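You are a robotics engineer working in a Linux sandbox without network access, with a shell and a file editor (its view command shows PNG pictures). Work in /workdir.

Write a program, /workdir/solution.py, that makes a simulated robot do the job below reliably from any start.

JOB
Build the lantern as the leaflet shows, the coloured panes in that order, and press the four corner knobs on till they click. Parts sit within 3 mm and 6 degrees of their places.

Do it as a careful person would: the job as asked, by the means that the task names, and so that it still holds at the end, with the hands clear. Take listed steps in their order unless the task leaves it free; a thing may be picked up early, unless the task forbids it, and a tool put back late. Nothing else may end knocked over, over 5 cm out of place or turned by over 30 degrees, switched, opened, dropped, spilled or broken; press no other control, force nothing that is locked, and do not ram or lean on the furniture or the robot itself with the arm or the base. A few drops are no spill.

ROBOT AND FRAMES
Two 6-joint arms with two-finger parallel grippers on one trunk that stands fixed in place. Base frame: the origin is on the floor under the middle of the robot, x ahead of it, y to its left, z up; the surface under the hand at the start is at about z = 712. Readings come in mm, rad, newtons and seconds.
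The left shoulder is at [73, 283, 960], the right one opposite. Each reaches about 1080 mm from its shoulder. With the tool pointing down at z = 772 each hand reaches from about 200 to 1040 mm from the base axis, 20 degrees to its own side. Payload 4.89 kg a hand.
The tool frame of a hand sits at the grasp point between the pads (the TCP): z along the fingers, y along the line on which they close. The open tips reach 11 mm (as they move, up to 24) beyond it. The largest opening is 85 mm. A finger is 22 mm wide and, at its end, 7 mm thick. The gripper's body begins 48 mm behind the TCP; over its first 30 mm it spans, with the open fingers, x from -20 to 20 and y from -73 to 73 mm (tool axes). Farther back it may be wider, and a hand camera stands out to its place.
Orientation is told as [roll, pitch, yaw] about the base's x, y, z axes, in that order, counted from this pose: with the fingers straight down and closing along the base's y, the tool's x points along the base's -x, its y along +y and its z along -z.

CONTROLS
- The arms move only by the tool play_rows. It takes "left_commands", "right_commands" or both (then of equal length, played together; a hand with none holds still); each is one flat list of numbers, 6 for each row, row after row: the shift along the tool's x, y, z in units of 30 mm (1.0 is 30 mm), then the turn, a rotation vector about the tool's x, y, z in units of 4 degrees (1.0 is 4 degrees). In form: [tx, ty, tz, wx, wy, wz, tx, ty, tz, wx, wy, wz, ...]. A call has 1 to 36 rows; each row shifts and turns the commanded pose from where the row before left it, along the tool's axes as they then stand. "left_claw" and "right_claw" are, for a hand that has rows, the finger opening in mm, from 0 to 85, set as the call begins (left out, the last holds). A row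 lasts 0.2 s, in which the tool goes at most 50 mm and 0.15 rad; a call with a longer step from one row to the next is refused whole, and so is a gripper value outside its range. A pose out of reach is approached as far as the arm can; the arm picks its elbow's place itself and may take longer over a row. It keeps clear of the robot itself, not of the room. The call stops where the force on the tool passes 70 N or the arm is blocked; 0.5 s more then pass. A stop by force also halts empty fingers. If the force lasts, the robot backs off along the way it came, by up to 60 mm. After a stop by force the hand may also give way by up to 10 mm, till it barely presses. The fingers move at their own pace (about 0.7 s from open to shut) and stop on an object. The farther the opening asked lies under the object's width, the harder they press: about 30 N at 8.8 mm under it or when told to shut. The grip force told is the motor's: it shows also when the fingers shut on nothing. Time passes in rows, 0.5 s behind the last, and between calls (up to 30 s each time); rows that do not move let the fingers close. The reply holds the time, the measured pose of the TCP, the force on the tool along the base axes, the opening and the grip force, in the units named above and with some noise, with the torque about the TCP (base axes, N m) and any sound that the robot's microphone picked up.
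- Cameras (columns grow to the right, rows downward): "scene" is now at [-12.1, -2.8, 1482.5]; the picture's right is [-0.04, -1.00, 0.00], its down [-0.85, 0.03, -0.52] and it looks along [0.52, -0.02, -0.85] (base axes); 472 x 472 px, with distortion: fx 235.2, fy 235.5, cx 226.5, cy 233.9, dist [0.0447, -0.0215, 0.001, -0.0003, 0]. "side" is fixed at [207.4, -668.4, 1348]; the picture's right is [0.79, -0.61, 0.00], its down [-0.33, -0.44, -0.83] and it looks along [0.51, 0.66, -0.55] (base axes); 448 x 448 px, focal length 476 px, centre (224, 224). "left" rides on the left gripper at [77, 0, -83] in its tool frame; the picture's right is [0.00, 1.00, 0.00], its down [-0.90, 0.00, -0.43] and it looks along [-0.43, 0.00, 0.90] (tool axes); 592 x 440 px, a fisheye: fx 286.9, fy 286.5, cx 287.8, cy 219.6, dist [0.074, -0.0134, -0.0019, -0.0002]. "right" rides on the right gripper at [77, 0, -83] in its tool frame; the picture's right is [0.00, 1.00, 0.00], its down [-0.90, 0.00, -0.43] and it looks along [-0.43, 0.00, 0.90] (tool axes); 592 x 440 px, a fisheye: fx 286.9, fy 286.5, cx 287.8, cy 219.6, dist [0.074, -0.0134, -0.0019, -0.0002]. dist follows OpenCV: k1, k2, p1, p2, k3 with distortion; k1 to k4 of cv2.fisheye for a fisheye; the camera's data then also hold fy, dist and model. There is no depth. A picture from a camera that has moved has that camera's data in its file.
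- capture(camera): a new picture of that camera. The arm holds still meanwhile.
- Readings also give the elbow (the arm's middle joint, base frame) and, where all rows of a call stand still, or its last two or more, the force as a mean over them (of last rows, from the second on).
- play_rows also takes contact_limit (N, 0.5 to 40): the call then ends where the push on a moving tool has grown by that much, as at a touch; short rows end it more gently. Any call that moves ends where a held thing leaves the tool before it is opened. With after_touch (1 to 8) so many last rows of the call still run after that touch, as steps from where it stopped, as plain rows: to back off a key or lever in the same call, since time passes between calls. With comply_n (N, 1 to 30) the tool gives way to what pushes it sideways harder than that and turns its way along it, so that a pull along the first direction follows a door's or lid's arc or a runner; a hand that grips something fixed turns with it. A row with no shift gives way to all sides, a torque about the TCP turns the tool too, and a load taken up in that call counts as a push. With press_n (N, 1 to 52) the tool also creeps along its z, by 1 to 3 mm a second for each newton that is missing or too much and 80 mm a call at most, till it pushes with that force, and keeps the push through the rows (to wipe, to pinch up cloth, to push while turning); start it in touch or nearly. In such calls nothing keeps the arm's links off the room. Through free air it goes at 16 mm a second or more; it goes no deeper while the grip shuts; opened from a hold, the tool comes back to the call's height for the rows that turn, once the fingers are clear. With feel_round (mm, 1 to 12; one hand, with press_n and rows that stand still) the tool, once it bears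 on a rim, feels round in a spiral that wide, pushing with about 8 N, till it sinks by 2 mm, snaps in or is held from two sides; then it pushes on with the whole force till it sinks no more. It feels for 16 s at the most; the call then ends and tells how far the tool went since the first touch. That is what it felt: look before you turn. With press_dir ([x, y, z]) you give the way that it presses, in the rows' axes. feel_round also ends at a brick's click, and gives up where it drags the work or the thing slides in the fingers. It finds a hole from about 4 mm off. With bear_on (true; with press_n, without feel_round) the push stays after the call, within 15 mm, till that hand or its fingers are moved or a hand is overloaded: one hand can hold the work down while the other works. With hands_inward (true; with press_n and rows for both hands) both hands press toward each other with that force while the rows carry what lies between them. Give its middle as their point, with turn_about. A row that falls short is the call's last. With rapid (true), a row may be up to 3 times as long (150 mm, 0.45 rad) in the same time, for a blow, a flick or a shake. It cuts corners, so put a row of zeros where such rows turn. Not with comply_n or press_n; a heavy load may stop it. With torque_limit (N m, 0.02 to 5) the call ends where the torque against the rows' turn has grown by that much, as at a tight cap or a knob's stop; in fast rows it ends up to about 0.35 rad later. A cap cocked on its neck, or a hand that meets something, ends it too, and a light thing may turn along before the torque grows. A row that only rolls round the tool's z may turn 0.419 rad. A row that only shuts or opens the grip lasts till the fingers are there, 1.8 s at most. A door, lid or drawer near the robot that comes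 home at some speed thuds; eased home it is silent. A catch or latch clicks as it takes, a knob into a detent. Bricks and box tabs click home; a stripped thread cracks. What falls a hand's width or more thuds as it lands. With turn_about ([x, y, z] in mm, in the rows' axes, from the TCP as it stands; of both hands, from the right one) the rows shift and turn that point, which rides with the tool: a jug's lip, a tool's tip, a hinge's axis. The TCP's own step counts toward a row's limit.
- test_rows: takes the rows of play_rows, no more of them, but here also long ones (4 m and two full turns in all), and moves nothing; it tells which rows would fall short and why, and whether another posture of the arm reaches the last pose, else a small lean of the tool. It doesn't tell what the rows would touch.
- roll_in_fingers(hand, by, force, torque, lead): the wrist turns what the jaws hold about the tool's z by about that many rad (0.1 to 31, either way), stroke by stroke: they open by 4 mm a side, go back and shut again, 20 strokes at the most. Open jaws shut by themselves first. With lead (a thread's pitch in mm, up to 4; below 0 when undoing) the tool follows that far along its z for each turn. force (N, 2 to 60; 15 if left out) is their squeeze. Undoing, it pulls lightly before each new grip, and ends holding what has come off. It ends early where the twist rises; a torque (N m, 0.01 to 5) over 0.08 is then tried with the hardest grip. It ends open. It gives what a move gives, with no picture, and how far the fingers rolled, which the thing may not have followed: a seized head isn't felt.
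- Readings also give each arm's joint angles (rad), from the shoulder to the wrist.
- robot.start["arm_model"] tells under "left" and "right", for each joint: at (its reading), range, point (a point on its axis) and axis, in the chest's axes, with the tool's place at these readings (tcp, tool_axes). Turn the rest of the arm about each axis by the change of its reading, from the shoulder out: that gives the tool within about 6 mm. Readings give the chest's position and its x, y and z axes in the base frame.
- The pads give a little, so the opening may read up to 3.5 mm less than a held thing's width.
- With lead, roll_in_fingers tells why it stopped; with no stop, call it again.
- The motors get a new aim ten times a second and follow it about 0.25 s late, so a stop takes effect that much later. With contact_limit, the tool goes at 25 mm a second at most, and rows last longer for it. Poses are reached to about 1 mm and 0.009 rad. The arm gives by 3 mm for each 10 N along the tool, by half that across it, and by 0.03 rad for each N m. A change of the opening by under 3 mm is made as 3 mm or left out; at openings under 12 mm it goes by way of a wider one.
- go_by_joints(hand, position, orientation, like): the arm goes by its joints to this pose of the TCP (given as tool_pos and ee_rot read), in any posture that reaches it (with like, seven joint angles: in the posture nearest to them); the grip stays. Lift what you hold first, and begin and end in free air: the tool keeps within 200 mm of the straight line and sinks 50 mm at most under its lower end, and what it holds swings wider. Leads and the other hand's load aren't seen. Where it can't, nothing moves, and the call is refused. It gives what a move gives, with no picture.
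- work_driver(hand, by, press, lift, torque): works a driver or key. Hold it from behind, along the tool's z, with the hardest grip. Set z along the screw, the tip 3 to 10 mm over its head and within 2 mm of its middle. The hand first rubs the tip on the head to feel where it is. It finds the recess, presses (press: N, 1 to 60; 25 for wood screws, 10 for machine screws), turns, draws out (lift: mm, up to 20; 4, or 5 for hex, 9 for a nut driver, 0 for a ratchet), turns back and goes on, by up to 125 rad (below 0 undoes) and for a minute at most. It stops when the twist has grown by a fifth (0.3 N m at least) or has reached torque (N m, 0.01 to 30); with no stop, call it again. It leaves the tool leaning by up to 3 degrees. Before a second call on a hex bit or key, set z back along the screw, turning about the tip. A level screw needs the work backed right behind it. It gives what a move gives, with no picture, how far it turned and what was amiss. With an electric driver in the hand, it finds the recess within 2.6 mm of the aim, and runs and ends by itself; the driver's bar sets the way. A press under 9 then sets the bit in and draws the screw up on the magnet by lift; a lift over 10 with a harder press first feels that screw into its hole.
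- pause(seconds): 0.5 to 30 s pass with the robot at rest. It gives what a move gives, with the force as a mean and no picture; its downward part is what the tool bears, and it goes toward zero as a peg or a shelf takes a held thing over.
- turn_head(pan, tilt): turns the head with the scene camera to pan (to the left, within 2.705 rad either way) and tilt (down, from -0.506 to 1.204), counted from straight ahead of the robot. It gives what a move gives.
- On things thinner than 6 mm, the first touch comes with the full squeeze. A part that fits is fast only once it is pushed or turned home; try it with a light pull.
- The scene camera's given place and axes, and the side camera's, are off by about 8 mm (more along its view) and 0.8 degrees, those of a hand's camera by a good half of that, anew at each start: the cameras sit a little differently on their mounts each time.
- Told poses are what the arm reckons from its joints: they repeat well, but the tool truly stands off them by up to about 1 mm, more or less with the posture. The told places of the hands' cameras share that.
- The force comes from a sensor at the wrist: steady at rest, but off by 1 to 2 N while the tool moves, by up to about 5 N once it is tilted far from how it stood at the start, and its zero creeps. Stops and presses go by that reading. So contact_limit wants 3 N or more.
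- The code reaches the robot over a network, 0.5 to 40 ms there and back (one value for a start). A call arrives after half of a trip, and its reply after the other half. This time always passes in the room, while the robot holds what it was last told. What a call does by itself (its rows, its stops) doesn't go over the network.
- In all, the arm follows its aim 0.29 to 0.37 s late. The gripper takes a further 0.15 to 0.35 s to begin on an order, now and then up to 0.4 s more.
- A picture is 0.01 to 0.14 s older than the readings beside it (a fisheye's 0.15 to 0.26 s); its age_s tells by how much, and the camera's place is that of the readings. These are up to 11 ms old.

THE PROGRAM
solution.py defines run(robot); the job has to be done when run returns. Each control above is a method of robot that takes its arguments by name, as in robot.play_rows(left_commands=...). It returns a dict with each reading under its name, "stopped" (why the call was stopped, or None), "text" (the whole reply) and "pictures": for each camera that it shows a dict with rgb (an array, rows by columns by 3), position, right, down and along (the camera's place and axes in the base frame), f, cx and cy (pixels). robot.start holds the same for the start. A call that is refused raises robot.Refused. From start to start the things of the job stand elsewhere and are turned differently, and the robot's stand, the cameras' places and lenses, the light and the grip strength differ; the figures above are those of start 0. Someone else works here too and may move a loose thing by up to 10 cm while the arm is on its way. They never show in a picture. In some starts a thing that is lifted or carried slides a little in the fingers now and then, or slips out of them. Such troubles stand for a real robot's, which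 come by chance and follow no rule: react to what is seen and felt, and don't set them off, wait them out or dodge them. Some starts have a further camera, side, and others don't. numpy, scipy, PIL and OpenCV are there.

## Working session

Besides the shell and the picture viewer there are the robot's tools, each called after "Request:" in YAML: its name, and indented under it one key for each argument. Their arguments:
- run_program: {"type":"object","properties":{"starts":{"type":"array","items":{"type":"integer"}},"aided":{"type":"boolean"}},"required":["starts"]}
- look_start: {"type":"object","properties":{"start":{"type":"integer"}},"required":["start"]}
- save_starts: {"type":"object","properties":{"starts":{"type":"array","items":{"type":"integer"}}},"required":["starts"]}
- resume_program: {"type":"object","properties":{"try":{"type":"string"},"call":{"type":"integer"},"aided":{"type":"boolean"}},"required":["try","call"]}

Start 0 reads:
t: 0.0
left_tool_pos: [662.7, 342.8, 1047.0]
left_ee_rot: [0.0, 0.0, 0.0]
left_ft_force: [0.0, 0.0, 0.0]
left_ft_torque: [0.0, 0.0, 0.0]
left_width: 85.2
left_finger_force: 0.1
left_joint angles: [-0.094, 0.26, 0.0, 1.522, 1.782, 1.571, -0.094]
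left_elbow: [169.1, 423.0, 1371.0]
right_tool_pos: [651.6, -185.3, 1026.4]
right_ee_rot: [0.0, 0.0, 0.0]
right_ft_force: [0.0, 0.0, 0.0]
right_ft_torque: [0.0, 0.0, 0.0]
right_width: 85.2
right_finger_force: 0.0
right_joint angles: [0.166, 0.339, 0.0, 1.47, 1.808, 1.571, 0.166]
right_elbow: [198.1, -390.1, 1361.1]
chest position: [-0.1, -0.1, 959.9]
chest axes: [[1.0, -0.0002, 0.0], [0.0002, 1.0, 0.0], [0.0, 0.0, 1.0]]
head pan, tilt: [-0.037, 1.019]
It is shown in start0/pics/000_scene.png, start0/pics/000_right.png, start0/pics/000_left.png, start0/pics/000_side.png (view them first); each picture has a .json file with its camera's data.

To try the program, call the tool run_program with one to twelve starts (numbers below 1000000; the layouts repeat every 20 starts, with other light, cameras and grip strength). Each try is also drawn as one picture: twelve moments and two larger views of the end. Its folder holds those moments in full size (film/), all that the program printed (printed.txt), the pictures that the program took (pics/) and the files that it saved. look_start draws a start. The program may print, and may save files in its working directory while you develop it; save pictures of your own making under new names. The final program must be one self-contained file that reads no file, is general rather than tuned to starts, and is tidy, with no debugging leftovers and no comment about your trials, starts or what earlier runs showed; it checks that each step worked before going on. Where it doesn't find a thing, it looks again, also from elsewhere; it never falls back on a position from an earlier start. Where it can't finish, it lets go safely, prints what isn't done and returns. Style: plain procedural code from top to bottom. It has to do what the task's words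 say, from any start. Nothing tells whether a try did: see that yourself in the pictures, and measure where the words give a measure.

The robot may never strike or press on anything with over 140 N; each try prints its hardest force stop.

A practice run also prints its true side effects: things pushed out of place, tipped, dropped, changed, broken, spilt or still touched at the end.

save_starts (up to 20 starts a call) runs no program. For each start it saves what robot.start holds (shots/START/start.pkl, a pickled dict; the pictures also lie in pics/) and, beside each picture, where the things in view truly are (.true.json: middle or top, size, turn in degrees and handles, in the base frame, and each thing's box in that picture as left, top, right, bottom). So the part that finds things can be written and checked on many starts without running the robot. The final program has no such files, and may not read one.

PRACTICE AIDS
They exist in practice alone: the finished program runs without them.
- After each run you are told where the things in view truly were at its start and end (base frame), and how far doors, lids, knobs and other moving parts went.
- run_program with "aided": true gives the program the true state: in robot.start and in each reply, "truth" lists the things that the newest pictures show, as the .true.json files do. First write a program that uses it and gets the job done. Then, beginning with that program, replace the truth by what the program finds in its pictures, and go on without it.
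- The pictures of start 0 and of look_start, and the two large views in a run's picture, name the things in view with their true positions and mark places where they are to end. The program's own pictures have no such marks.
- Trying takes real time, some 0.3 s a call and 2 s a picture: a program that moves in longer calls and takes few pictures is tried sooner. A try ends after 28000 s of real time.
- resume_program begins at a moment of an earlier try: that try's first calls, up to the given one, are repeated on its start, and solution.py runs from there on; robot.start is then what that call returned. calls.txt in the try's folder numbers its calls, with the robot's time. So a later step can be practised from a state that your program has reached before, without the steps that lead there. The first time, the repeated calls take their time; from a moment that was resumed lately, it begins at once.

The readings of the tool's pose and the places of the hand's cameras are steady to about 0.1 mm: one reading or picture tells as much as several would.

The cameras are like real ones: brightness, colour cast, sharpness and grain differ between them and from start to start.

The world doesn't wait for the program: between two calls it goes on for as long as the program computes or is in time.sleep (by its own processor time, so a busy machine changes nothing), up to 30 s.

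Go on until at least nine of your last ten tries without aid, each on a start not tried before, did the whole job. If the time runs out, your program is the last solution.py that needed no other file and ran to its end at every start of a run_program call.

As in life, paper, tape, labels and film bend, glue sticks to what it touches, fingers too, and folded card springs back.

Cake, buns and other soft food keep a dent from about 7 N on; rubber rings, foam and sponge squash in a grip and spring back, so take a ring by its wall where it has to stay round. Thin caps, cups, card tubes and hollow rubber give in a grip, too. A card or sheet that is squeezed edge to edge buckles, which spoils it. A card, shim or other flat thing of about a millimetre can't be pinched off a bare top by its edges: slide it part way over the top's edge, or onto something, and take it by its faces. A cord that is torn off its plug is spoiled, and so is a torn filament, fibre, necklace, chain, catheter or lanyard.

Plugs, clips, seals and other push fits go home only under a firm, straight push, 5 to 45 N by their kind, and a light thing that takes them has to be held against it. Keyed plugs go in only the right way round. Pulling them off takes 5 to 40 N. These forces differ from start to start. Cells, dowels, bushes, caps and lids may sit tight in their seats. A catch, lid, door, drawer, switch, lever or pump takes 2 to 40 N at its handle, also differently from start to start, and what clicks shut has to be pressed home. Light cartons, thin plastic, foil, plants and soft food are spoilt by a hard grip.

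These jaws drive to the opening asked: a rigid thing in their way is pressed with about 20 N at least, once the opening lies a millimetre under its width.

```bash
cd /workdir; ls -laR . | head -50; cat start0/pics/*.json | head -200; nproc; free -g
```

```text
.:
total 16
drwxr-xr-x  4 agent agent 4096 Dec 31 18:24 .
drwxr-xr-x 22 root  root  4096 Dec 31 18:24 ..
drwxr-xr-x  2 agent agent 4096 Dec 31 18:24 pics
drwxr-xr-x  3 agent agent 4096 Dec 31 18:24 start0

./pics:
total 8
drwxr-xr-x 2 agent agent 4096 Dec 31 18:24 .
drwxr-xr-x 4 agent agent 4096 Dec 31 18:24 ..

./start0:
total 12
drwxr-xr-x 3 agent agent 4096 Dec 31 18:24 .
drwxr-xr-x 4 agent agent 4096 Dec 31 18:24 ..
drwxr-xr-x 2 agent agent 4096 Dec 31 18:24 pics

./start0/pics:
total 1392
drwxr-xr-x 2 agent agent   4096 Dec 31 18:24 .
drwxr-xr-x 3 agent agent   4096 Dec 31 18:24 ..
-rw-r--r-- 1 agent agent    271 Jan  1  1970 000_left.json
-rw-r--r-- 1 agent agent 366635 Jan  1  1970 000_left.png
-rw-r--r-- 1 agent agent    271 Jan  1  1970 000_right.json
-rw-r--r-- 1 agent agent 409153 Jan  1  1970 000_right.png
-rw-r--r-- 1 agent agent    274 Jan  1  1970 000_scene.json
-rw-r--r-- 1 agent agent 304340 Jan  1  1970 000_scene.png
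-rw-r--r-- 1 agent agent    196 Jan  1  1970 000_side.json
-rw-r--r-- 1 agent agent 315141 Jan  1  1970 000_side.png
{"position": [585.9, 342.3, 1130.1], "right": [-0.0001, 1.0, 0.0016], "down": [0.9027, -0.0006, 0.4302], "along": [0.4302, 0.0016, -0.9027], "f": 286.9, "cx": 287.8, "cy": 219.6, "fy": 286.5, "dist": [0.074, -0.0134, -0.0019, -0.0002], "model": "fisheye", "age_s": 0.188}{"position": [575.2, -186.1, 1108.5], "right": [0.0003, 1.0, 0.0015], "down": [0.9029, -0.0009, 0.4298], "along": [0.4298, 0.0013, -0.9029], "f": 286.9, "cx": 287.8, "cy": 219.6, "fy": 286.5, "dist": [0.074, -0.0134, -0.0019, -0.0002], "model": "fisheye", "age_s": 0.171}{"position": [-12.1, -2.8, 1482.5], "right": [-0.0373, -0.9993, 0.0], "down": [-0.8512, 0.0317, -0.5239], "along": [0.5235, -0.0195, -0.8518], "f": 235.2, "cx": 226.5, "cy": 233.9, "fy": 235.5, "dist": [0.0447, -0.0215, 0.001, -0.0003, 0], "model": "radial", "age_s": 0.034}{"position": [207.4, -668.4, 1348.0], "right": [0.7947, -0.6071, 0.0], "down": [-0.3347, -0.4381, -0.8343], "along": [0.5065, 0.663, -0.5513], "f": 476.4, "cx": 224.0, "cy": 224.0, "age_s": 0.032}2
               total        used        free      shared  buff/cache   available
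Mem:               3           0           3           0           0           3
Swap:              0           0           0
```

View /workdir/start0/pics/000_scene.png

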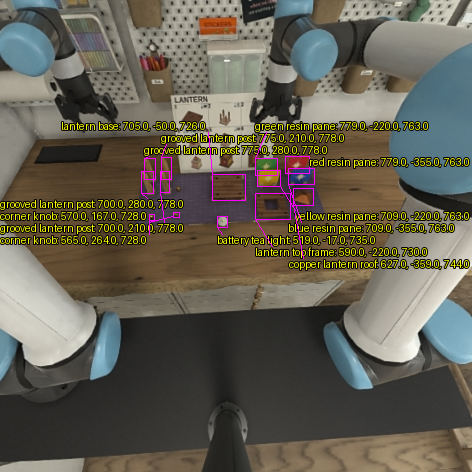

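View /workdir/start0/pics/000_right.png

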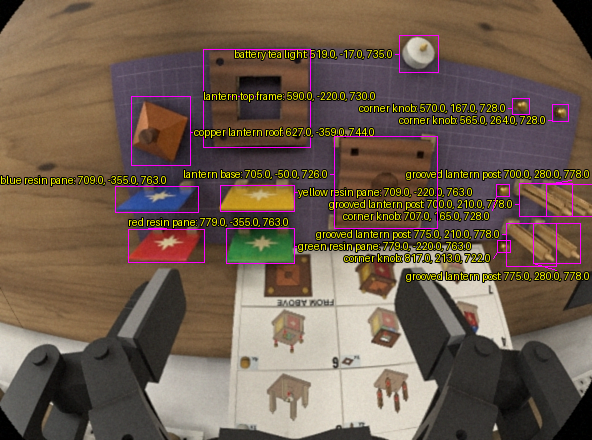

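View /workdir/start0/pics/000_left.png

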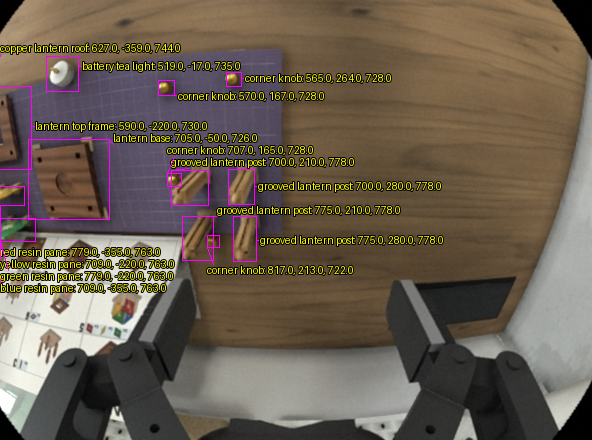

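View /workdir/start0/pics/000_side.png

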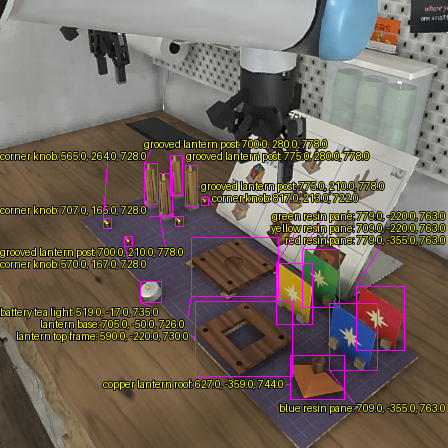

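Request:
save_starts:
  starts: [0,1,2,3,4,5,6,7,8,9,10,11,12,13,14,15,16,17,18,19]

```text
shots/0: start.pkl, pics/000_scene.true.json, pics/000_right.true.json, pics/000_left.true.json, pics/000_side.true.json
shots/1: start.pkl, pics/000_scene.true.json, pics/000_right.true.json, pics/000_left.true.json, pics/000_side.true.json
shots/2: start.pkl, pics/000_scene.true.json, pics/000_right.true.json, pics/000_left.true.json, pics/000_side.true.json
shots/3: start.pkl, pics/000_scene.true.json, pics/000_right.true.json, pics/000_left.true.json, pics/000_side.true.json
shots/4: start.pkl, pics/000_scene.true.json, pics/000_right.true.json, pics/000_left.true.json, pics/000_side.true.json
shots/5: start.pkl, pics/000_scene.true.json, pics/000_right.true.json, pics/000_left.true.json, pics/000_side.true.json
shots/6: start.pkl, pics/000_scene.true.json, pics/000_right.true.json, pics/000_left.true.json, pics/000_side.true.json
shots/7: start.pkl, pics/000_scene.true.json, pics/000_right.true.json, pics/000_left.true.json, pics/000_side.true.json
shots/8: start.pkl, pics/000_scene.true.json, pics/000_right.true.json, pics/000_left.true.json, pics/000_side.true.json
shots/9: start.pkl, pics/000_scene.true.json, pics/000_right.true.json, pics/000_left.true.json, pics/000_side.true.json
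shots/10: start.pkl, pics/000_scene.true.json, pics/000_right.true.json, pics/000_left.true.json, pics/000_side.true.json
shots/11: start.pkl, pics/000_scene.true.json, pics/000_right.true.json, pics/000_left.true.json, pics/000_side.true.json
shots/12: start.pkl, pics/000_scene.true.json, pics/000_right.true.json, pics/000_left.true.json, pics/000_side.true.json
shots/13: start.pkl, pics/000_scene.true.json, pics/000_right.true.json, pics/000_left.true.json, pics/000_side.true.json
shots/14: start.pkl, pics/000_scene.true.json, pics/000_right.true.json, pics/000_left.true.json, pics/000_side.true.json
shots/15: start.pkl, pics/000_scene.true.json, pics/000_right.true.json, pics/000_left.true.json, pics/000_side.true.json
shots/16: start.pkl, pics/000_scene.true.json, pics/000_right.true.json, pics/000_left.true.json, pics/000_side.true.json
shots/17: start.pkl, pics/000_scene.true.json, pics/000_right.true.json, pics/000_left.true.json, pics/000_side.true.json
shots/18: start.pkl, pics/000_scene.true.json, pics/000_right.true.json, pics/000_left.true.json, pics/000_side.true.json
shots/19: start.pkl, pics/000_scene.true.json, pics/000_right.true.json, pics/000_left.true.json, pics/000_side.true.json
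```

```bash
cd /workdir; ls -R shots/0; cat shots/0/pics/000_scene.true.json; echo; python3 -c "
import pickle
d=pickle.load(open('shots/0/start.pkl','rb'))
for k,v in d.items():
    if k=='pictures':
        for c,p in v.items(): print(c,{kk:(vv if kk!='rgb' else vv.shape) for kk,vv in p.items()})
    else: print(k,':',v)
"; python3 -c "import cv2,scipy,numpy,PIL;print(cv2.__version__,scipy.__version__,numpy.__version__,PIL.__version__)"; python3 --version; pip list 2>/dev/null
```

```text
shots/0:
pics
start.pkl

shots/0/pics:
000_left.json
000_left.png
000_left.true.json
000_right.json
000_right.png
000_right.true.json
000_scene.json
000_scene.png
000_scene.true.json
000_side.json
000_side.png
000_side.true.json
{"time_s": 0.0, "things": [{"name": "grooved lantern post", "centre": [775.0, 280.0, 778.0], "size": [18.0, 18.0, 119.0], "yaw": -90.0, "tilt": 0, "foot_top_z": [719.0, 838.0], "box": [144, 158, 155, 179]}, {"name": "grooved lantern post", "centre": [775.0, 210.0, 778.0], "size": [18.0, 18.0, 119.0], "yaw": -90.0, "tilt": 0, "foot_top_z": [719.0, 838.0], "box": [161, 157, 171, 179]}, {"name": "grooved lantern post", "centre": [700.0, 280.0, 778.0], "size": [18.0, 18.0, 119.0], "yaw": 0.0, "tilt": 0, "foot_top_z": [719.0, 838.0], "box": [141, 171, 153, 193]}, {"name": "grooved lantern post", "centre": [700.0, 210.0, 778.0], "size": [18.0, 18.0, 119.0], "yaw": 0.0, "tilt": 0, "foot_top_z": [719.0, 838.0], "box": [160, 171, 169, 192]}, {"name": "red resin pane", "centre": [779.0, -355.0, 763.0], "size": [85.0, 3.0, 90.0], "yaw": -90.0, "tilt": 2, "foot_top_z": [718.0, 808.0], "box": [285, 156, 309, 173]}, {"name": "yellow resin pane", "centre": [709.0, -220.0, 763.0], "size": [85.0, 3.0, 90.0], "yaw": -90.0, "tilt": 2, "foot_top_z": [718.0, 808.0], "box": [257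, 170, 280, 186]}, {"name": "green resin pane", "centre": [779.0, -220.0, 763.0], "size": [85.0, 3.0, 90.0], "yaw": -90.0, "tilt": 2, "foot_top_z": [718.0, 808.0], "box": [255, 158, 277, 175]}, {"name": "blue resin pane", "centre": [709.0, -355.0, 763.0], "size": [85.0, 3.0, 90.0], "yaw": -90.0, "tilt": 2, "foot_top_z": [718.0, 808.0], "box": [288, 168, 314, 184]}, {"name": "battery tea light", "centre": [519.0, -17.0, 735.0], "size": [38.0, 38.0, 36.0], "yaw": -168.0, "tilt": 21, "foot_top_z": [710.0, 760.0], "box": [217, 216, 227, 227]}, {"name": "lantern top frame", "centre": [590.0, -220.0, 730.0], "size": [120.0, 120.0, 9.0], "yaw": -90.0, "tilt": 0, "foot_top_z": [726.0, 735.0], "box": [255, 193, 290, 219]}, {"name": "copper lantern roof", "centre": [627.0, -359.0, 744.0], "size": [66.0, 66.0, 52.0], "yaw": -115.0, "tilt": 0, "foot_top_z": [718.0, 770.0], "box": [293, 188, 313, 205]}, {"name": "corner knob", "centre": [707.0, 165.0, 728.0], "size": [19.0, 19.0, 20.0], "yaw": 160.0, "tilt": 0, "foot_top_z": [718.0, 738.0]}, {"name": "corner knob", "centre": [570.0, 167.0, 728.0], "size": [19.0, 19.0, 20.0], "yaw": -77.0, "tilt": 0, "foot_top_z": [718.0, 738.0], "box": [173, 212, 179, 217]}, {"name": "corner knob", "centre": [817.0, 213.0, 722.0], "size": [19.0, 19.0, 20.0], "yaw": -170.0, "tilt": 0, "foot_top_z": [712.0, 732.0]}, {"name": "corner knob", "centre": [565.0, 264.0, 728.0], "size": [19.0, 19.0, 20.0], "yaw": -115.0, "tilt": 0, "foot_top_z": [718.0, 738.0], "box": [149, 214, 154, 220]}, {"name": "lantern base", "centre": [705.0, -50.0, 726.0], "size": [130.0, 130.0, 16.0], "yaw": -90.0, "tilt": 0, "foot_top_z": [718.0, 734.0], "box": [212, 174, 245, 200]}]}
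stopped : None
text : t: 0.0
left_tool_pos: [662.7, 342.8, 1047.0]
left_ee_rot: [0.0, 0.0, 0.0]
left_ft_force: [0.0, 0.0, 0.0]
left_ft_torque: [0.0, 0.0, 0.0]
left_width: 85.2
left_finger_force: 0.1
left_joint angles: [-0.094, 0.26, 0.0, 1.522, 1.782, 1.571, -0.094]
left_elbow: [169.1, 423.0, 1371.0]
right_tool_pos: [651.6, -185.3, 1026.4]
right_ee_rot: [0.0, 0.0, 0.0]
right_ft_force: [0.0, 0.0, 0.0]
right_ft_torque: [0.0, 0.0, 0.0]
right_width: 85.2
right_finger_force: 0.0
right_joint angles: [0.166, 0.339, 0.0, 1.47, 1.808, 1.571, 0.166]
right_elbow: [198.1, -390.1, 1361.1]
chest position: [-0.1, -0.1, 959.9]
chest axes: [[1.0, -0.0002, 0.0], [0.0002, 1.0, 0.0], [0.0, 0.0, 1.0]]
head pan, tilt: [-0.037, 1.019]
t : 0.0
left_tool_pos : [662.7, 342.8, 1047.0]
left_ee_rot : [0.0, 0.0, 0.0]
left_ft_force : [0.0, 0.0, 0.0]
left_ft_torque : [0.0, 0.0, 0.0]
left_width : 85.2
left_finger_force : 0.1
left_joint angles : [-0.094, 0.26, 0.0, 1.522, 1.782, 1.571, -0.094]
left_elbow : [169.1, 423.0, 1371.0]
right_tool_pos : [651.6, -185.3, 1026.4]
right_ee_rot : [0.0, 0.0, 0.0]
right_ft_force : [0.0, 0.0, 0.0]
right_ft_torque : [0.0, 0.0, 0.0]
right_width : 85.2
right_finger_force : 0.0
right_joint angles : [0.166, 0.339, 0.0, 1.47, 1.808, 1.571, 0.166]
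right_elbow : [198.1, -390.1, 1361.1]
chest position : [-0.1, -0.1, 959.9]
chest axes : [[1.0, -0.0002, 0.0], [0.0002, 1.0, 0.0], [0.0, 0.0, 1.0]]
head pan, tilt : [-0.037, 1.019]
scene {'position': array([ -12.1,   -2.8, 1482.5]), 'right': array([-0.0373, -0.9993,  0.    ]), 'down': array([-0.8512,  0.0317, -0.5239]), 'along': array([ 0.5235, -0.0195, -0.8518]), 'f': 235.2, 'cx': 226.5, 'cy': 233.9, 'fy': 235.5, 'dist': array([ 0.0447, -0.0215,  0.001 , -0.0003,  0.    ]), 'model': 'radial', 'age_s': 0.034, 'rgb': (472, 472, 3)}
right {'position': array([ 575.2, -186.1, 1108.5]), 'right': array([3.0e-04, 1.0e+00, 1.5e-03]), 'down': array([ 9.029e-01, -9.000e-04,  4.298e-01]), 'along': array([ 0.4298,  0.0013, -0.9029]), 'f': 286.9, 'cx': 287.8, 'cy': 219.6, 'fy': 286.5, 'dist': array([ 0.074 , -0.0134, -0.0019, -0.0002]), 'model': 'fisheye', 'age_s': 0.171, 'rgb': (440, 592, 3)}
left {'position': array([ 585.9,  342.3, 1130.1]), 'right': array([-1.0e-04,  1.0e+00,  1.6e-03]), 'down': array([ 9.027e-01, -6.000e-04,  4.302e-01]), 'along': array([ 0.4302,  0.0016, -0.9027]), 'f': 286.9, 'cx': 287.8, 'cy': 219.6, 'fy': 286.5, 'dist': array([ 0.074 , -0.0134, -0.0019, -0.0002]), 'model': 'fisheye', 'age_s': 0.188, 'rgb': (440, 592, 3)}
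side {'position': array([ 207.4, -668.4, 1348. ]), 'right': array([ 0.7947, -0.6071,  0.    ]), 'down': array([-0.3347, -0.4381, -0.8343]), 'along': array([ 0.5065,  0.663 , -0.5513]), 'f': 476.4, 'cx': 224.0, 'cy': 224.0, 'age_s': 0.032, 'rgb': (448, 448, 3)}
arm_model : {'left': {'at': [-0.09495, 0.25953, 0.0, 1.5214, 1.78111, 1.57097, -0.0946], 'range': [[-2.96706, 2.96706], [-1.65806, 1.95477], [0.0, 0.0], [0.03491, 2.86234], [-1.15192, 4.76475], [-2.96706, 2.96706], [-3.05433, 3.05433]], 'point': [[60.0, 420.0, 0.0], [73.1, 282.6, 0.0], [73.1, 282.6, 0.0], [169.2, 423.4, 410.8], [550.9, 459.7, 329.0], [562.9, 333.3, 329.0], [662.5, 342.8, 229.0]], 'axis': [[0.0, 0.0, -1.0], [-0.0948, 0.9955, 0.0], [0.0, 0.0, 0.0], [-0.0948, 0.9955, 0.0], [0.0948, -0.9955, 0.0], [0.9955, 0.0948, 0.0002], [-0.0002, -0.0002, 1.0]], 'slides': [False, False, False, False, False, False, False], 'tcp': [662.5, 342.8, 87.0], 'tool_axes': [[-1.0, -0.0004, -0.0002], [-0.0004, 1.0, 0.0002], [0.0002, 0.0002, -1.0]]}, 'right': {'at': [0.16546, 0.33912, 0.0, 1.47009, 1.80903, 1.5701, 0.16546], 'range': [[-2.96706, 2.96706], [-1.65806, 1.95477], [0.0, 0.0], [0.03491, 2.86234], [-1.15192, 4.76475], [-2.96706, 2.96706], [-3.05433, 3.05433]], 'point': [[60.0, -420.0, 0.0], [37.3, -283.9, 0.0], [37.3, -283.9, 0.0], [198.3, -389.8, 400.8], [574.0, -327.1, 308.2], [553.1, -201.8, 308.2], [651.7, -185.3, 208.2]], 'axis': [[0.0, 0.0, 1.0], [-0.1646, 0.9864, 0.0], [0.0, 0.0, 0.0], [-0.1646, 0.9864, 0.0], [0.1646, -0.9864, 0.0], [-0.9864, -0.1646, 0.0002], [-0.0003, 0.0006, -1.0]], 'slides': [False, False, False, False, False, False, False], 'tcp': [651.7, -185.2, 66.2], 'tool_axes': [[-1.0, 0.0, 0.0003], [0.0, 1.0, 0.0006], [-0.0003, 0.0006, -1.0]]}}
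4.12.0 1.16.1 2.3.5 12.3.0
Python 3.13.15
```

```bash
cd /workdir; mkdir -p view; cat > truth_list.py <<'E'
import json,glob,pickle
for s in range(20):
    d=pickle.load(open(f'shots/{s}/start.pkl','rb'))
    th={}
    for f in glob.glob(f'shots/{s}/pics/*.true.json'):
        for t in json.load(open(f))['things']:
            th[(t['name'],tuple(t['centre']))]=t
    print('==',s,list(d['pictures']),d['left_tool_pos'],d['right_tool_pos'],d['left_ee_rot'],d['right_ee_rot'],d['chest position'],d['head pan, tilt'])
    for k in sorted(th):
        t=th[k]; print('   ',t['name'],t['centre'],t['size'],t['yaw'],t['tilt'],t['foot_top_z'],{a:b for a,b in t.items() if a not in('name','centre','size','yaw','tilt','foot_top_z','box')} or '')
E
python3 truth_list.py | head -125
```

```text
== 0 ['scene', 'right', 'left', 'side'] [662.7, 342.8, 1047.0] [651.6, -185.3, 1026.4] [0.0, 0.0, 0.0] [0.0, 0.0, 0.0] [-0.1, -0.1, 959.9] [-0.037, 1.019]
    battery tea light [519.0, -17.0, 735.0] [38.0, 38.0, 36.0] -168.0 21 [710.0, 760.0] 
    blue resin pane [709.0, -355.0, 763.0] [85.0, 3.0, 90.0] -90.0 2 [718.0, 808.0] 
    copper lantern roof [627.0, -359.0, 744.0] [66.0, 66.0, 52.0] -115.0 0 [718.0, 770.0] 
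    corner knob [565.0, 264.0, 728.0] [19.0, 19.0, 20.0] -115.0 0 [718.0, 738.0] 
    corner knob [570.0, 167.0, 728.0] [19.0, 19.0, 20.0] -77.0 0 [718.0, 738.0] 
    corner knob [707.0, 165.0, 728.0] [19.0, 19.0, 20.0] 160.0 0 [718.0, 738.0] 
    corner knob [817.0, 213.0, 722.0] [19.0, 19.0, 20.0] -170.0 0 [712.0, 732.0] 
    green resin pane [779.0, -220.0, 763.0] [85.0, 3.0, 90.0] -90.0 2 [718.0, 808.0] 
    grooved lantern post [700.0, 210.0, 778.0] [18.0, 18.0, 119.0] 0.0 0 [719.0, 838.0] 
    grooved lantern post [700.0, 280.0, 778.0] [18.0, 18.0, 119.0] 0.0 0 [719.0, 838.0] 
    grooved lantern post [775.0, 210.0, 778.0] [18.0, 18.0, 119.0] -90.0 0 [719.0, 838.0] 
    grooved lantern post [775.0, 280.0, 778.0] [18.0, 18.0, 119.0] -90.0 0 [719.0, 838.0] 
    lantern base [705.0, -50.0, 726.0] [130.0, 130.0, 16.0] -90.0 0 [718.0, 734.0] 
    lantern top frame [590.0, -220.0, 730.0] [120.0, 120.0, 9.0] -90.0 0 [726.0, 735.0] 
    red resin pane [779.0, -355.0, 763.0] [85.0, 3.0, 90.0] -90.0 2 [718.0, 808.0] 
    yellow resin pane [709.0, -220.0, 763.0] [85.0, 3.0, 90.0] -90.0 2 [718.0, 808.0] 
== 1 ['scene', 'right', 'left', 'side'] [597.8, 279.2, 979.6] [660.4, -255.8, 1045.6] [-0.003, 0.002, -0.002] [0.0, 0.0, -0.001] [0.1, -0.1, 959.9] [-0.065, 0.668]
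    battery tea light [674.0, 60.0, 736.0] [38.0, 38.0, 36.0] 113.0 0 [718.0, 754.0] 
    blue resin pane [759.0, -355.0, 763.0] [85.0, 3.0, 90.0] -90.0 2 [718.0, 808.0] 
    copper lantern roof [561.0, -432.0, 742.0] [66.0, 66.0, 52.0] 109.0 10 [711.0, 773.0] 
    corner knob [590.0, -21.0, 728.0] [19.0, 19.0, 20.0] -2.0 0 [718.0, 738.0] 
    corner knob [654.0, 8.0, 728.0] [19.0, 19.0, 20.0] 59.0 0 [718.0, 738.0] 
    corner knob [688.0, 345.0, 722.0] [19.0, 19.0, 20.0] 148.0 0 [712.0, 732.0] 
    corner knob [706.0, 158.0, 728.0] [19.0, 19.0, 20.0] 29.0 0 [718.0, 738.0] 
    green resin pane [829.0, -220.0, 763.0] [85.0, 3.0, 90.0] -90.0 2 [718.0, 808.0] 
    grooved lantern post [750.0, 210.0, 778.0] [18.0, 18.0, 119.0] 0.0 0 [719.0, 838.0] 
    grooved lantern post [750.0, 280.0, 778.0] [18.0, 18.0, 119.0] 0.0 0 [719.0, 838.0] 
    grooved lantern post [825.0, 210.0, 778.0] [18.0, 18.0, 119.0] -90.0 0 [719.0, 838.0] 
    grooved lantern post [825.0, 280.0, 778.0] [18.0, 18.0, 119.0] -90.0 0 [719.0, 838.0] 
    lantern base [755.0, -50.0, 726.0] [130.0, 130.0, 16.0] -90.0 0 [718.0, 734.0] 
    lantern top frame [640.0, -220.0, 730.0] [120.0, 120.0, 9.0] -90.0 0 [726.0, 735.0] 
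    red resin pane [829.0, -355.0, 763.0] [85.0, 3.0, 90.0] -90.0 2 [718.0, 808.0] 
    yellow resin pane [759.0, -220.0, 763.0] [85.0, 3.0, 90.0] -90.0 2 [718.0, 808.0] 
== 2 ['scene', 'right', 'left', 'side'] [653.2, 287.2, 1043.9] [638.4, -297.7, 1042.9] [0.0, 0.0, -0.002] [0.0, 0.0, 0.0] [0.0, -0.2, 959.9] [-0.161, 0.78]
    battery tea light [600.0, 208.0, 736.0] [38.0, 38.0, 36.0] 41.0 0 [718.0, 754.0] 
    blue resin pane [709.0, -455.0, 763.0] [85.0, 3.0, 90.0] -90.0 2 [718.0, 808.0] 
    copper lantern roof [569.0, -471.0, 744.0] [66.0, 66.0, 52.0] -172.0 0 [718.0, 770.0] 
    corner knob [533.0, 206.0, 728.0] [19.0, 19.0, 20.0] -37.0 0 [718.0, 738.0] 
    corner knob [628.0, 105.0, 728.0] [19.0, 19.0, 20.0] 46.0 0 [718.0, 738.0] 
    corner knob [657.0, 15.0, 728.0] [19.0, 19.0, 20.0] 179.0 0 [718.0, 738.0] 
    corner knob [700.0, -22.0, 728.0] [19.0, 19.0, 20.0] 68.0 0 [718.0, 738.0] 
    green resin pane [779.0, -320.0, 763.0] [85.0, 3.0, 90.0] -90.0 2 [718.0, 808.0] 
    grooved lantern post [700.0, 110.0, 778.0] [18.0, 18.0, 119.0] 0.0 0 [719.0, 838.0] 
    grooved lantern post [700.0, 180.0, 778.0] [18.0, 18.0, 119.0] 0.0 0 [719.0, 838.0] 
    grooved lantern post [775.0, 110.0, 778.0] [18.0, 18.0, 119.0] -90.0 0 [719.0, 838.0] 
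    grooved lantern post [775.0, 180.0, 778.0] [18.0, 18.0, 119.0] -90.0 0 [719.0, 838.0] 
    lantern base [705.0, -150.0, 726.0] [130.0, 130.0, 16.0] -90.0 0 [718.0, 734.0] 
    lantern top frame [590.0, -320.0, 730.0] [120.0, 120.0, 9.0] -90.0 0 [726.0, 735.0] 
    red resin pane [779.0, -455.0, 763.0] [85.0, 3.0, 90.0] -90.0 2 [718.0, 808.0] 
    yellow resin pane [709.0, -320.0, 763.0] [85.0, 3.0, 90.0] -90.0 2 [718.0, 808.0] 
== 3 ['scene', 'right', 'left', 'side'] [551.9, 95.5, 967.4] [521.4, -378.9, 1026.9] [0.0, 0.0, -0.002] [-0.003, -0.002, 0.0] [-0.0, 0.1, 960.0] [-0.311, 0.794]
    battery tea light [662.0, -91.0, 736.0] [38.0, 38.0, 36.0] 157.0 0 [718.0, 754.0] 
    blue resin pane [759.0, -505.0, 763.0] [85.0, 3.0, 90.0] -90.0 2 [718.0, 808.0] 
    copper lantern roof [611.0, -493.0, 744.0] [66.0, 66.0, 52.0] -56.0 0 [718.0, 770.0] 
    corner knob [543.0, -128.0, 722.0] [19.0, 19.0, 20.0] -117.0 0 [712.0, 732.0] 
    corner knob [563.0, -40.0, 722.0] [19.0, 19.0, 20.0] -178.0 0 [712.0, 732.0] 
    corner knob [564.0, 17.0, 722.0] [19.0, 19.0, 20.0] 40.0 0 [712.0, 732.0] 
    corner knob [869.0, 156.0, 722.0] [19.0, 19.0, 20.0] 13.0 0 [712.0, 732.0] 
    green resin pane [829.0, -370.0, 763.0] [85.0, 3.0, 90.0] -90.0 2 [718.0, 808.0] 
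    grooved lantern post [750.0, 60.0, 778.0] [18.0, 18.0, 119.0] 0.0 0 [719.0, 838.0] 
    grooved lantern post [750.0, 130.0, 778.0] [18.0, 18.0, 119.0] 0.0 0 [719.0, 838.0] 
    grooved lantern post [825.0, 60.0, 778.0] [18.0, 18.0, 119.0] -90.0 0 [719.0, 838.0] 
    grooved lantern post [825.0, 130.0, 778.0] [18.0, 18.0, 119.0] -90.0 0 [719.0, 838.0] 
    lantern project board [715.0, -200.0, 724.0] [760.0, 280.0, 24.0] -90.0 0 [712.0, 736.0] 
    lantern top frame [640.0, -370.0, 730.0] [120.0, 120.0, 9.0] -90.0 0 [726.0, 735.0] 
    red resin pane [829.0, -505.0, 763.0] [85.0, 3.0, 90.0] -90.0 2 [718.0, 808.0] 
    yellow resin pane [759.0, -370.0, 763.0] [85.0, 3.0, 90.0] -90.0 2 [718.0, 808.0] 
== 4 ['scene', 'right', 'left', 'side'] [566.0, 235.9, 1014.0] [601.6, -253.0, 1014.5] [0.0, 0.0, 0.0] [0.0, -0.002, 0.0] [-0.1, 0.1, 959.9] [-0.086, 0.991]
    battery tea light [437.0, 12.0, 736.0] [38.0, 38.0, 36.0] 96.0 0 [718.0, 754.0] 
    blue resin pane [609.0, -355.0, 763.0] [85.0, 3.0, 90.0] -90.0 2 [718.0, 808.0] 
    copper lantern roof [443.0, -100.0, 744.0] [66.0, 66.0, 52.0] 93.0 0 [718.0, 770.0] 
    corner knob [413.0, 327.0, 722.0] [19.0, 19.0, 20.0] 60.0 0 [712.0, 732.0] 
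    corner knob [549.0, 203.0, 728.0] [19.0, 19.0, 20.0] 112.0 0 [718.0, 738.0] 
    corner knob [597.0, 325.0, 728.0] [19.0, 19.0, 20.0] 45.0 0 [718.0, 738.0] 
    corner knob [718.0, 219.0, 722.0] [19.0, 19.0, 20.0] 96.0 0 [712.0, 732.0] 
    green resin pane [679.0, -220.0, 763.0] [85.0, 3.0, 90.0] -90.0 2 [718.0, 808.0] 
    grooved lantern post [600.0, 210.0, 778.0] [18.0, 18.0, 119.0] 0.0 0 [719.0, 838.0] 
    grooved lantern post [600.0, 280.0, 778.0] [18.0, 18.0, 119.0] 0.0 0 [719.0, 838.0] 
    grooved lantern post [675.0, 210.0, 778.0] [18.0, 18.0, 119.0] -90.0 0 [719.0, 838.0] 
    grooved lantern post [675.0, 280.0, 778.0] [18.0, 18.0, 119.0] -90.0 0 [719.0, 838.0] 
    lantern top frame [490.0, -220.0, 730.0] [120.0, 120.0, 9.0] -90.0 0 [726.0, 735.0] 
    red resin pane [679.0, -355.0, 763.0] [85.0, 3.0, 90.0] -90.0 2 [718.0, 808.0] 
    twine roll [923.0, -161.0, 1034.0] [60.0, 57.0, 76.0] -90.0 0 [996.0, 1072.0] 
    yellow resin pane [609.0, -220.0, 763.0] [85.0, 3.0, 90.0] -90.0 2 [718.0, 808.0] 
== 5 ['scene', 'right', 'left', 'side'] [591.4, 99.0, 974.8] [674.6, -398.7, 961.8] [0.0, -0.002, 0.0] [0.0, 0.0, 0.0] [0.0, 0.1, 959.9] [-0.302, 0.857]
    battery tea light [614.0, -45.0, 736.0] [38.0, 38.0, 36.0] 59.0 0 [718.0, 754.0] 
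    blue resin pane [709.0, -505.0, 763.0] [85.0, 3.0, 90.0] -90.0 2 [718.0, 808.0] 
    copper lantern roof [510.0, -220.0, 742.0] [66.0, 66.0, 52.0] 33.0 7 [711.0, 774.0] 
    corner knob [511.0, 129.0, 722.0] [19.0, 19.0, 20.0] -44.0 0 [712.0, 732.0] 
    corner knob [615.0, -174.0, 728.0] [19.0, 19.0, 20.0] -77.0 0 [718.0, 738.0] 
    corner knob [658.0, 167.0, 728.0] [19.0, 19.0, 20.0] 70.0 0 [718.0, 738.0] 
    corner knob [743.0, -57.0, 728.0] [19.0, 19.0, 20.0] 38.0 0 [718.0, 738.0] 
    green resin pane [779.0, -370.0, 763.0] [85.0, 3.0, 90.0] -90.0 2 [718.0, 808.0] 
    grooved lantern post [700.0, 60.0, 778.0] [18.0, 18.0, 119.0] 0.0 0 [719.0, 838.0] 
    grooved lantern post [700.0, 130.0, 778.0] [18.0, 18.0, 119.0] 0.0 0 [719.0, 838.0] 
    grooved lantern post [775.0, 60.0, 778.0] [18.0, 18.0, 119.0] -90.0 0 [719.0, 838.0] 
    grooved lantern post [775.0, 130.0, 778.0] [18.0, 18.0, 119.0] -90.0 0 [719.0, 838.0] 
    lantern base [705.0, -200.0, 726.0] [130.0, 130.0, 16.0] -90.0 0 [718.0, 734.0] 
    lantern top frame [590.0, -370.0, 730.0] [120.0, 120.0, 9.0] -90.0 0 [726.0, 735.0] 
    red resin pane [779.0, -505.0, 763.0] [85.0, 3.0, 90.0] -90.0 2 [718.0, 808.0] 
    yellow resin pane [709.0, -370.0, 763.0] [85.0, 3.0, 90.0] -90.0 2 [718.0, 808.0] 
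== 6 ['scene', 'right', 'left', 'side'] [593.4, 342.2, 979.4] [698.5, -285.1, 979.6] [0.0, 0.0, 0.0] [0.0, 0.0, -0.002] [0.2, -0.1, 959.9] [-0.112, 0.916]
    battery tea light [465.0, 53.0, 736.0] [38.0, 38.0, 36.0] -89.0 0 [718.0, 754.0] 
    blue resin pane [609.0, -355.0, 763.0] [85.0, 3.0, 90.0] -90.0 2 [718.0, 808.0] 
    copper lantern roof [451.0, -369.0, 744.0] [66.0, 66.0, 52.0] 28.0 0 [718.0, 770.0] 
    corner knob [482.0, -103.0, 728.0] [19.0, 19.0, 20.0] 145.0 0 [718.0, 738.0] 
    corner knob [506.0, 138.0, 728.0] [19.0, 19.0, 20.0] 140.0 0 [718.0, 738.0] 
    corner knob [563.0, 170.0, 728.0] [19.0, 19.0, 20.0] -50.0 0 [718.0, 738.0] 
    corner knob [607.0, 60.0, 728.0] [19.0, 19.0, 20.0] 26.0 0 [718.0, 738.0] 
    green resin pane [679.0, -220.0, 763.0] [85.0, 3.0, 90.0] -90.0 2 [718.0, 808.0] 
    grooved lantern post [600.0, 210.0, 778.0] [18.0, 18.0, 119.0] 0.0 0 [719.0, 838.0] 
    grooved lantern post [600.0, 280.0, 778.0] [18.0, 18.0, 119.0] 0.0 0 [719.0, 838.0] 
    grooved lantern post [675.0, 210.0, 778.0] [18.0, 18.0, 119.0] -90.0 0 [719.0, 838.0] 
    grooved lantern post [675.0, 280.0, 778.0] [18.0, 18.0, 119.0] -90.0 0 [719.0, 838.0] 
    lantern top frame [490.0, -220.0, 730.0] [120.0, 120.0, 9.0] -90.0 0 [726.0, 735.0] 
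    red resin pane [679.0, -355.0, 763.0] [85.0, 3.0, 90.0] -90.0 2 [718.0, 808.0] 
    twine roll [923.0, -161.0, 958.0] [60.0, 57.0, 76.0] -90.0 0 [920.0, 996.0] 
    yellow resin pane [609.0, -220.0, 763.0] [85.0, 3.0, 90.0] -90.0 2 [718.0, 808.0] 
== 7 ['scene', 'right', 'left', 'side'] [668.3, 274.2, 985.7] [641.7, -285.2, 1023.2] [0.0, 0.0, -0.002] [0.0, 0.0, 0.0] [-0.0, 0.2, 959.9] [-0.183, 0.667]
    battery tea light [648.0, 288.0, 734.0] [38.0, 38.0, 36.0] 128.0 17 [709.0, 759.0] 
    blue resin pane [659.0, -405.0, 763.0] [85.0, 3.0, 90.0] -90.0 2 [718.0, 808.0] 
    copper lantern roof [585.0, -456.0, 744.0] [66.0, 66.0, 52.0] -83.0 0 [718.0, 770.0] 
    corner knob [578.0, 190.0, 728.0] [19.0, 19.0, 20.0] 161.0 0 [718.0, 738.0] 
    corner knob [684.0, 227.0, 728.0] [19.0, 19.0, 20.0] 98.0 0 [718.0, 738.0] Traceback (most recent call last):
  File "/workdir/truth_list.py", line 8, in <module>
    print('==',s,list(d['pictures']),d['left_tool_pos'],d['right_tool_pos'],d['left_ee_rot'],d['right_ee_rot'],d['chest position'],d['head pan, tilt'])
    ~~~~~^^^^^^^^^^^^^^^^^^^^^^^^^^^^^^^^^^^^^^^^^^^^^^^^^^^^^^^^^^^^^^^^^^^^^^^^^^^^^^^^^^^^^^^^^^^^^^^^^^^^^^^^^^^^^^^^^^^^^^^^^^^^^^^^^^^^^^^^^^^^^^
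BrokenPipeError: [Errno 32] Broken pipe
```

```bash
cd /workdir; python3 -c "
import pickle,numpy as np,cv2
for cam in ['right','scene']:
  for part in range(2):
    ims=[]
    for s in range(part*10,part*10+10):
        d=pickle.load(open(f'shots/{s}/start.pkl','rb'))
        im=d['pictures'][cam]['rgb'][:,:,::-1].copy()
        if cam=='scene':
            im=cv2.resize(im[60:280,90:390],None,fx=2,fy=2,interpolation=cv2.INTER_CUBIC)
        cv2.putText(im,str(s),(10,30),0,1,(0,255,255),2)
        ims.append(im)
    ims+= [ims[0]*0]*2
    cv2.imwrite(f'view/{cam}{part}.png',np.vstack([np.hstack(ims[i*3:i*3+3]) for i in range(4)]))
"
```

```text
(no output)
```

```bash
cd /workdir
python3 - <<'E'
import json,glob,pickle
for s in range(20):
    d=pickle.load(open(f'shots/{s}/start.pkl','rb'))
    th={}
    for f in glob.glob(f'shots/{s}/pics/*.true.json'):
        for t in json.load(open(f))['things']:
            th[(t['name'],tuple(t['centre']))]=t
    fr=[t for t in th.values() if 'top frame' in t['name']][0]
    bx,by=fr['centre'][0]+115,fr['centre'][1]+170
    o=[]
    for k in sorted(th):
        t=th[k]
        if 'post' in k[0] or 'pane' in k[0] or 'frame' in k[0]: continue
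        o.append('%s(%d,%d,%d%s)'%(t['name'].split()[-1],t['centre'][0]-bx,t['centre'][1]-by,t['centre'][2],' T%d'%t['tilt'] if t['tilt'] else ''))
    sig=sorted((t['name'][:3],t['centre'][0]-bx,t['centre'][1]-by,t['yaw']) for t in th.values() if 'post' in t['name'] or 'pane' in t['name'])
    print(s,'side' in d['pictures'],bx,by,fr['yaw'],' '.join(o), hash(tuple(sig))%1000)
E
```

```text
0 True 705.0 -50.0 -90.0 light(-186,33,735 T21) roof(-78,-309,744) knob(-140,314,728) knob(-135,217,728) knob(2,215,728) knob(112,263,722) base(0,0,726) 78
1 True 755.0 -50.0 -90.0 light(-81,110,736) roof(-194,-382,742 T10) knob(-165,29,728) knob(-101,58,728) knob(-67,395,722) knob(-49,208,728) base(0,0,726) 78
2 True 705.0 -150.0 -90.0 light(-105,358,736) roof(-136,-321,744) knob(-172,356,728) knob(-77,255,728) knob(-48,165,728) knob(-5,128,728) base(0,0,726) 78
3 True 755.0 -200.0 -90.0 light(-93,109,736) roof(-144,-293,744) knob(-212,72,722) knob(-192,160,722) knob(-191,217,722) knob(114,356,722) board(-40,0,724) 78
4 True 605.0 -50.0 -90.0 light(-168,62,736) roof(-162,-50,744) knob(-192,377,722) knob(-56,253,728) knob(-8,375,728) knob(113,269,722) roll(318,-111,1034) 78
5 True 705.0 -200.0 -90.0 light(-91,155,736) roof(-195,-20,742 T7) knob(-194,329,722) knob(-90,26,728) knob(-47,367,728) knob(38,143,728) base(0,0,726) 78
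6 True 605.0 -50.0 -90.0 light(-140,103,736) roof(-154,-319,744) knob(-123,-53,728) knob(-99,188,728) knob(-42,220,728) knob(2,110,728) roll(318,-111,958) 78
7 True 655.0 -100.0 -90.0 light(-7,388,734 T17) roof(-70,-356,744) knob(-77,290,728) knob(29,327,728) knob(65,211,728) knob(68,374,728) pen(308,286,1010 T6) 78
8 True 755.0 -150.0 -90.0 light(-63,197,736) roof(-162,-51,744) knob(-192,297,722) knob(-112,133,728) knob(-110,39,728) knob(-25,101,728) 78
9 True 755.0 -100.0 -90.0 light(-40,374,736) roof(-70,-290,744) knob(-191,-15,722) knob(-115,295,728) knob(-10,-99,728) knob(114,321,722) board(-40,0,724) 78
10 True 655.0 -100.0 -90.0 light(-61,297,736) roof(-189,-345,743 T8) knob(-194,200,722) knob(-172,137,728) knob(-142,61,728) knob(-35,167,728) pouch(330,-342,1022 T2) 78
11 True 605.0 -50.0 -90.0 light(-129,138,736) roof(-65,-343,744) knob(-193,22,722) knob(-113,15,728) knob(-49,281,728) knob(-28,377,728) roll(318,-111,1034) 78
12 True 655.0 -100.0 -90.0 light(-22,126,736) roof(-136,-18,744) knob(-192,55,722) knob(-151,132,728) knob(-134,171,728) knob(-57,282,728) board(-40,0,724) 78
13 True 755.0 -150.0 -90.0 light(-8,378,736) roof(-194,-359,742 T8) knob(-98,-29,728) knob(-78,393,722) knob(74,112,728) knob(88,389,722) board(-40,0,724) 78
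14 True 605.0 -50.0 -90.0 light(-73,191,736) roof(-177,-303,744) knob(-164,347,728) knob(-33,376,728) knob(-6,109,728) knob(17,376,728) pen(308,286,1010 T6) 78
15 True 705.0 -50.0 -90.0 light(-101,262,736) roof(-191,-356,742 T11) knob(-159,47,728) knob(-108,55,728) knob(-74,355,728) knob(35,394,722) case(320,486,1134) 78
16 True 655.0 -150.0 -90.0 light(-114,396,733 T11) roof(-162,-36,744) knob(-94,9,728) knob(-40,353,728) knob(-7,182,728) knob(10,222,728) pen(308,286,1010 T6) 78
17 True 655.0 -50.0 -90.0 light(-68,143,736) roof(-157,-359,744) knob(-194,299,722) knob(-51,262,728) knob(-12,153,728) knob(11,369,728) roll(318,-111,1034) 78
18 True 655.0 -100.0 -90.0 light(-177,138,736) roof(-62,-385,744 T10) knob(-110,271,728) knob(-81,171,728) knob(-50,266,728) knob(77,-90,728) board(-40,0,724) 78
19 True 655.0 0.0 -90.0 light(-39,122,736) roof(-158,-363,744) knob(-232,-44,722) knob(-193,96,722) knob(30,152,728) knob(91,418,722 T151) roll(318,-111,958) 78
```

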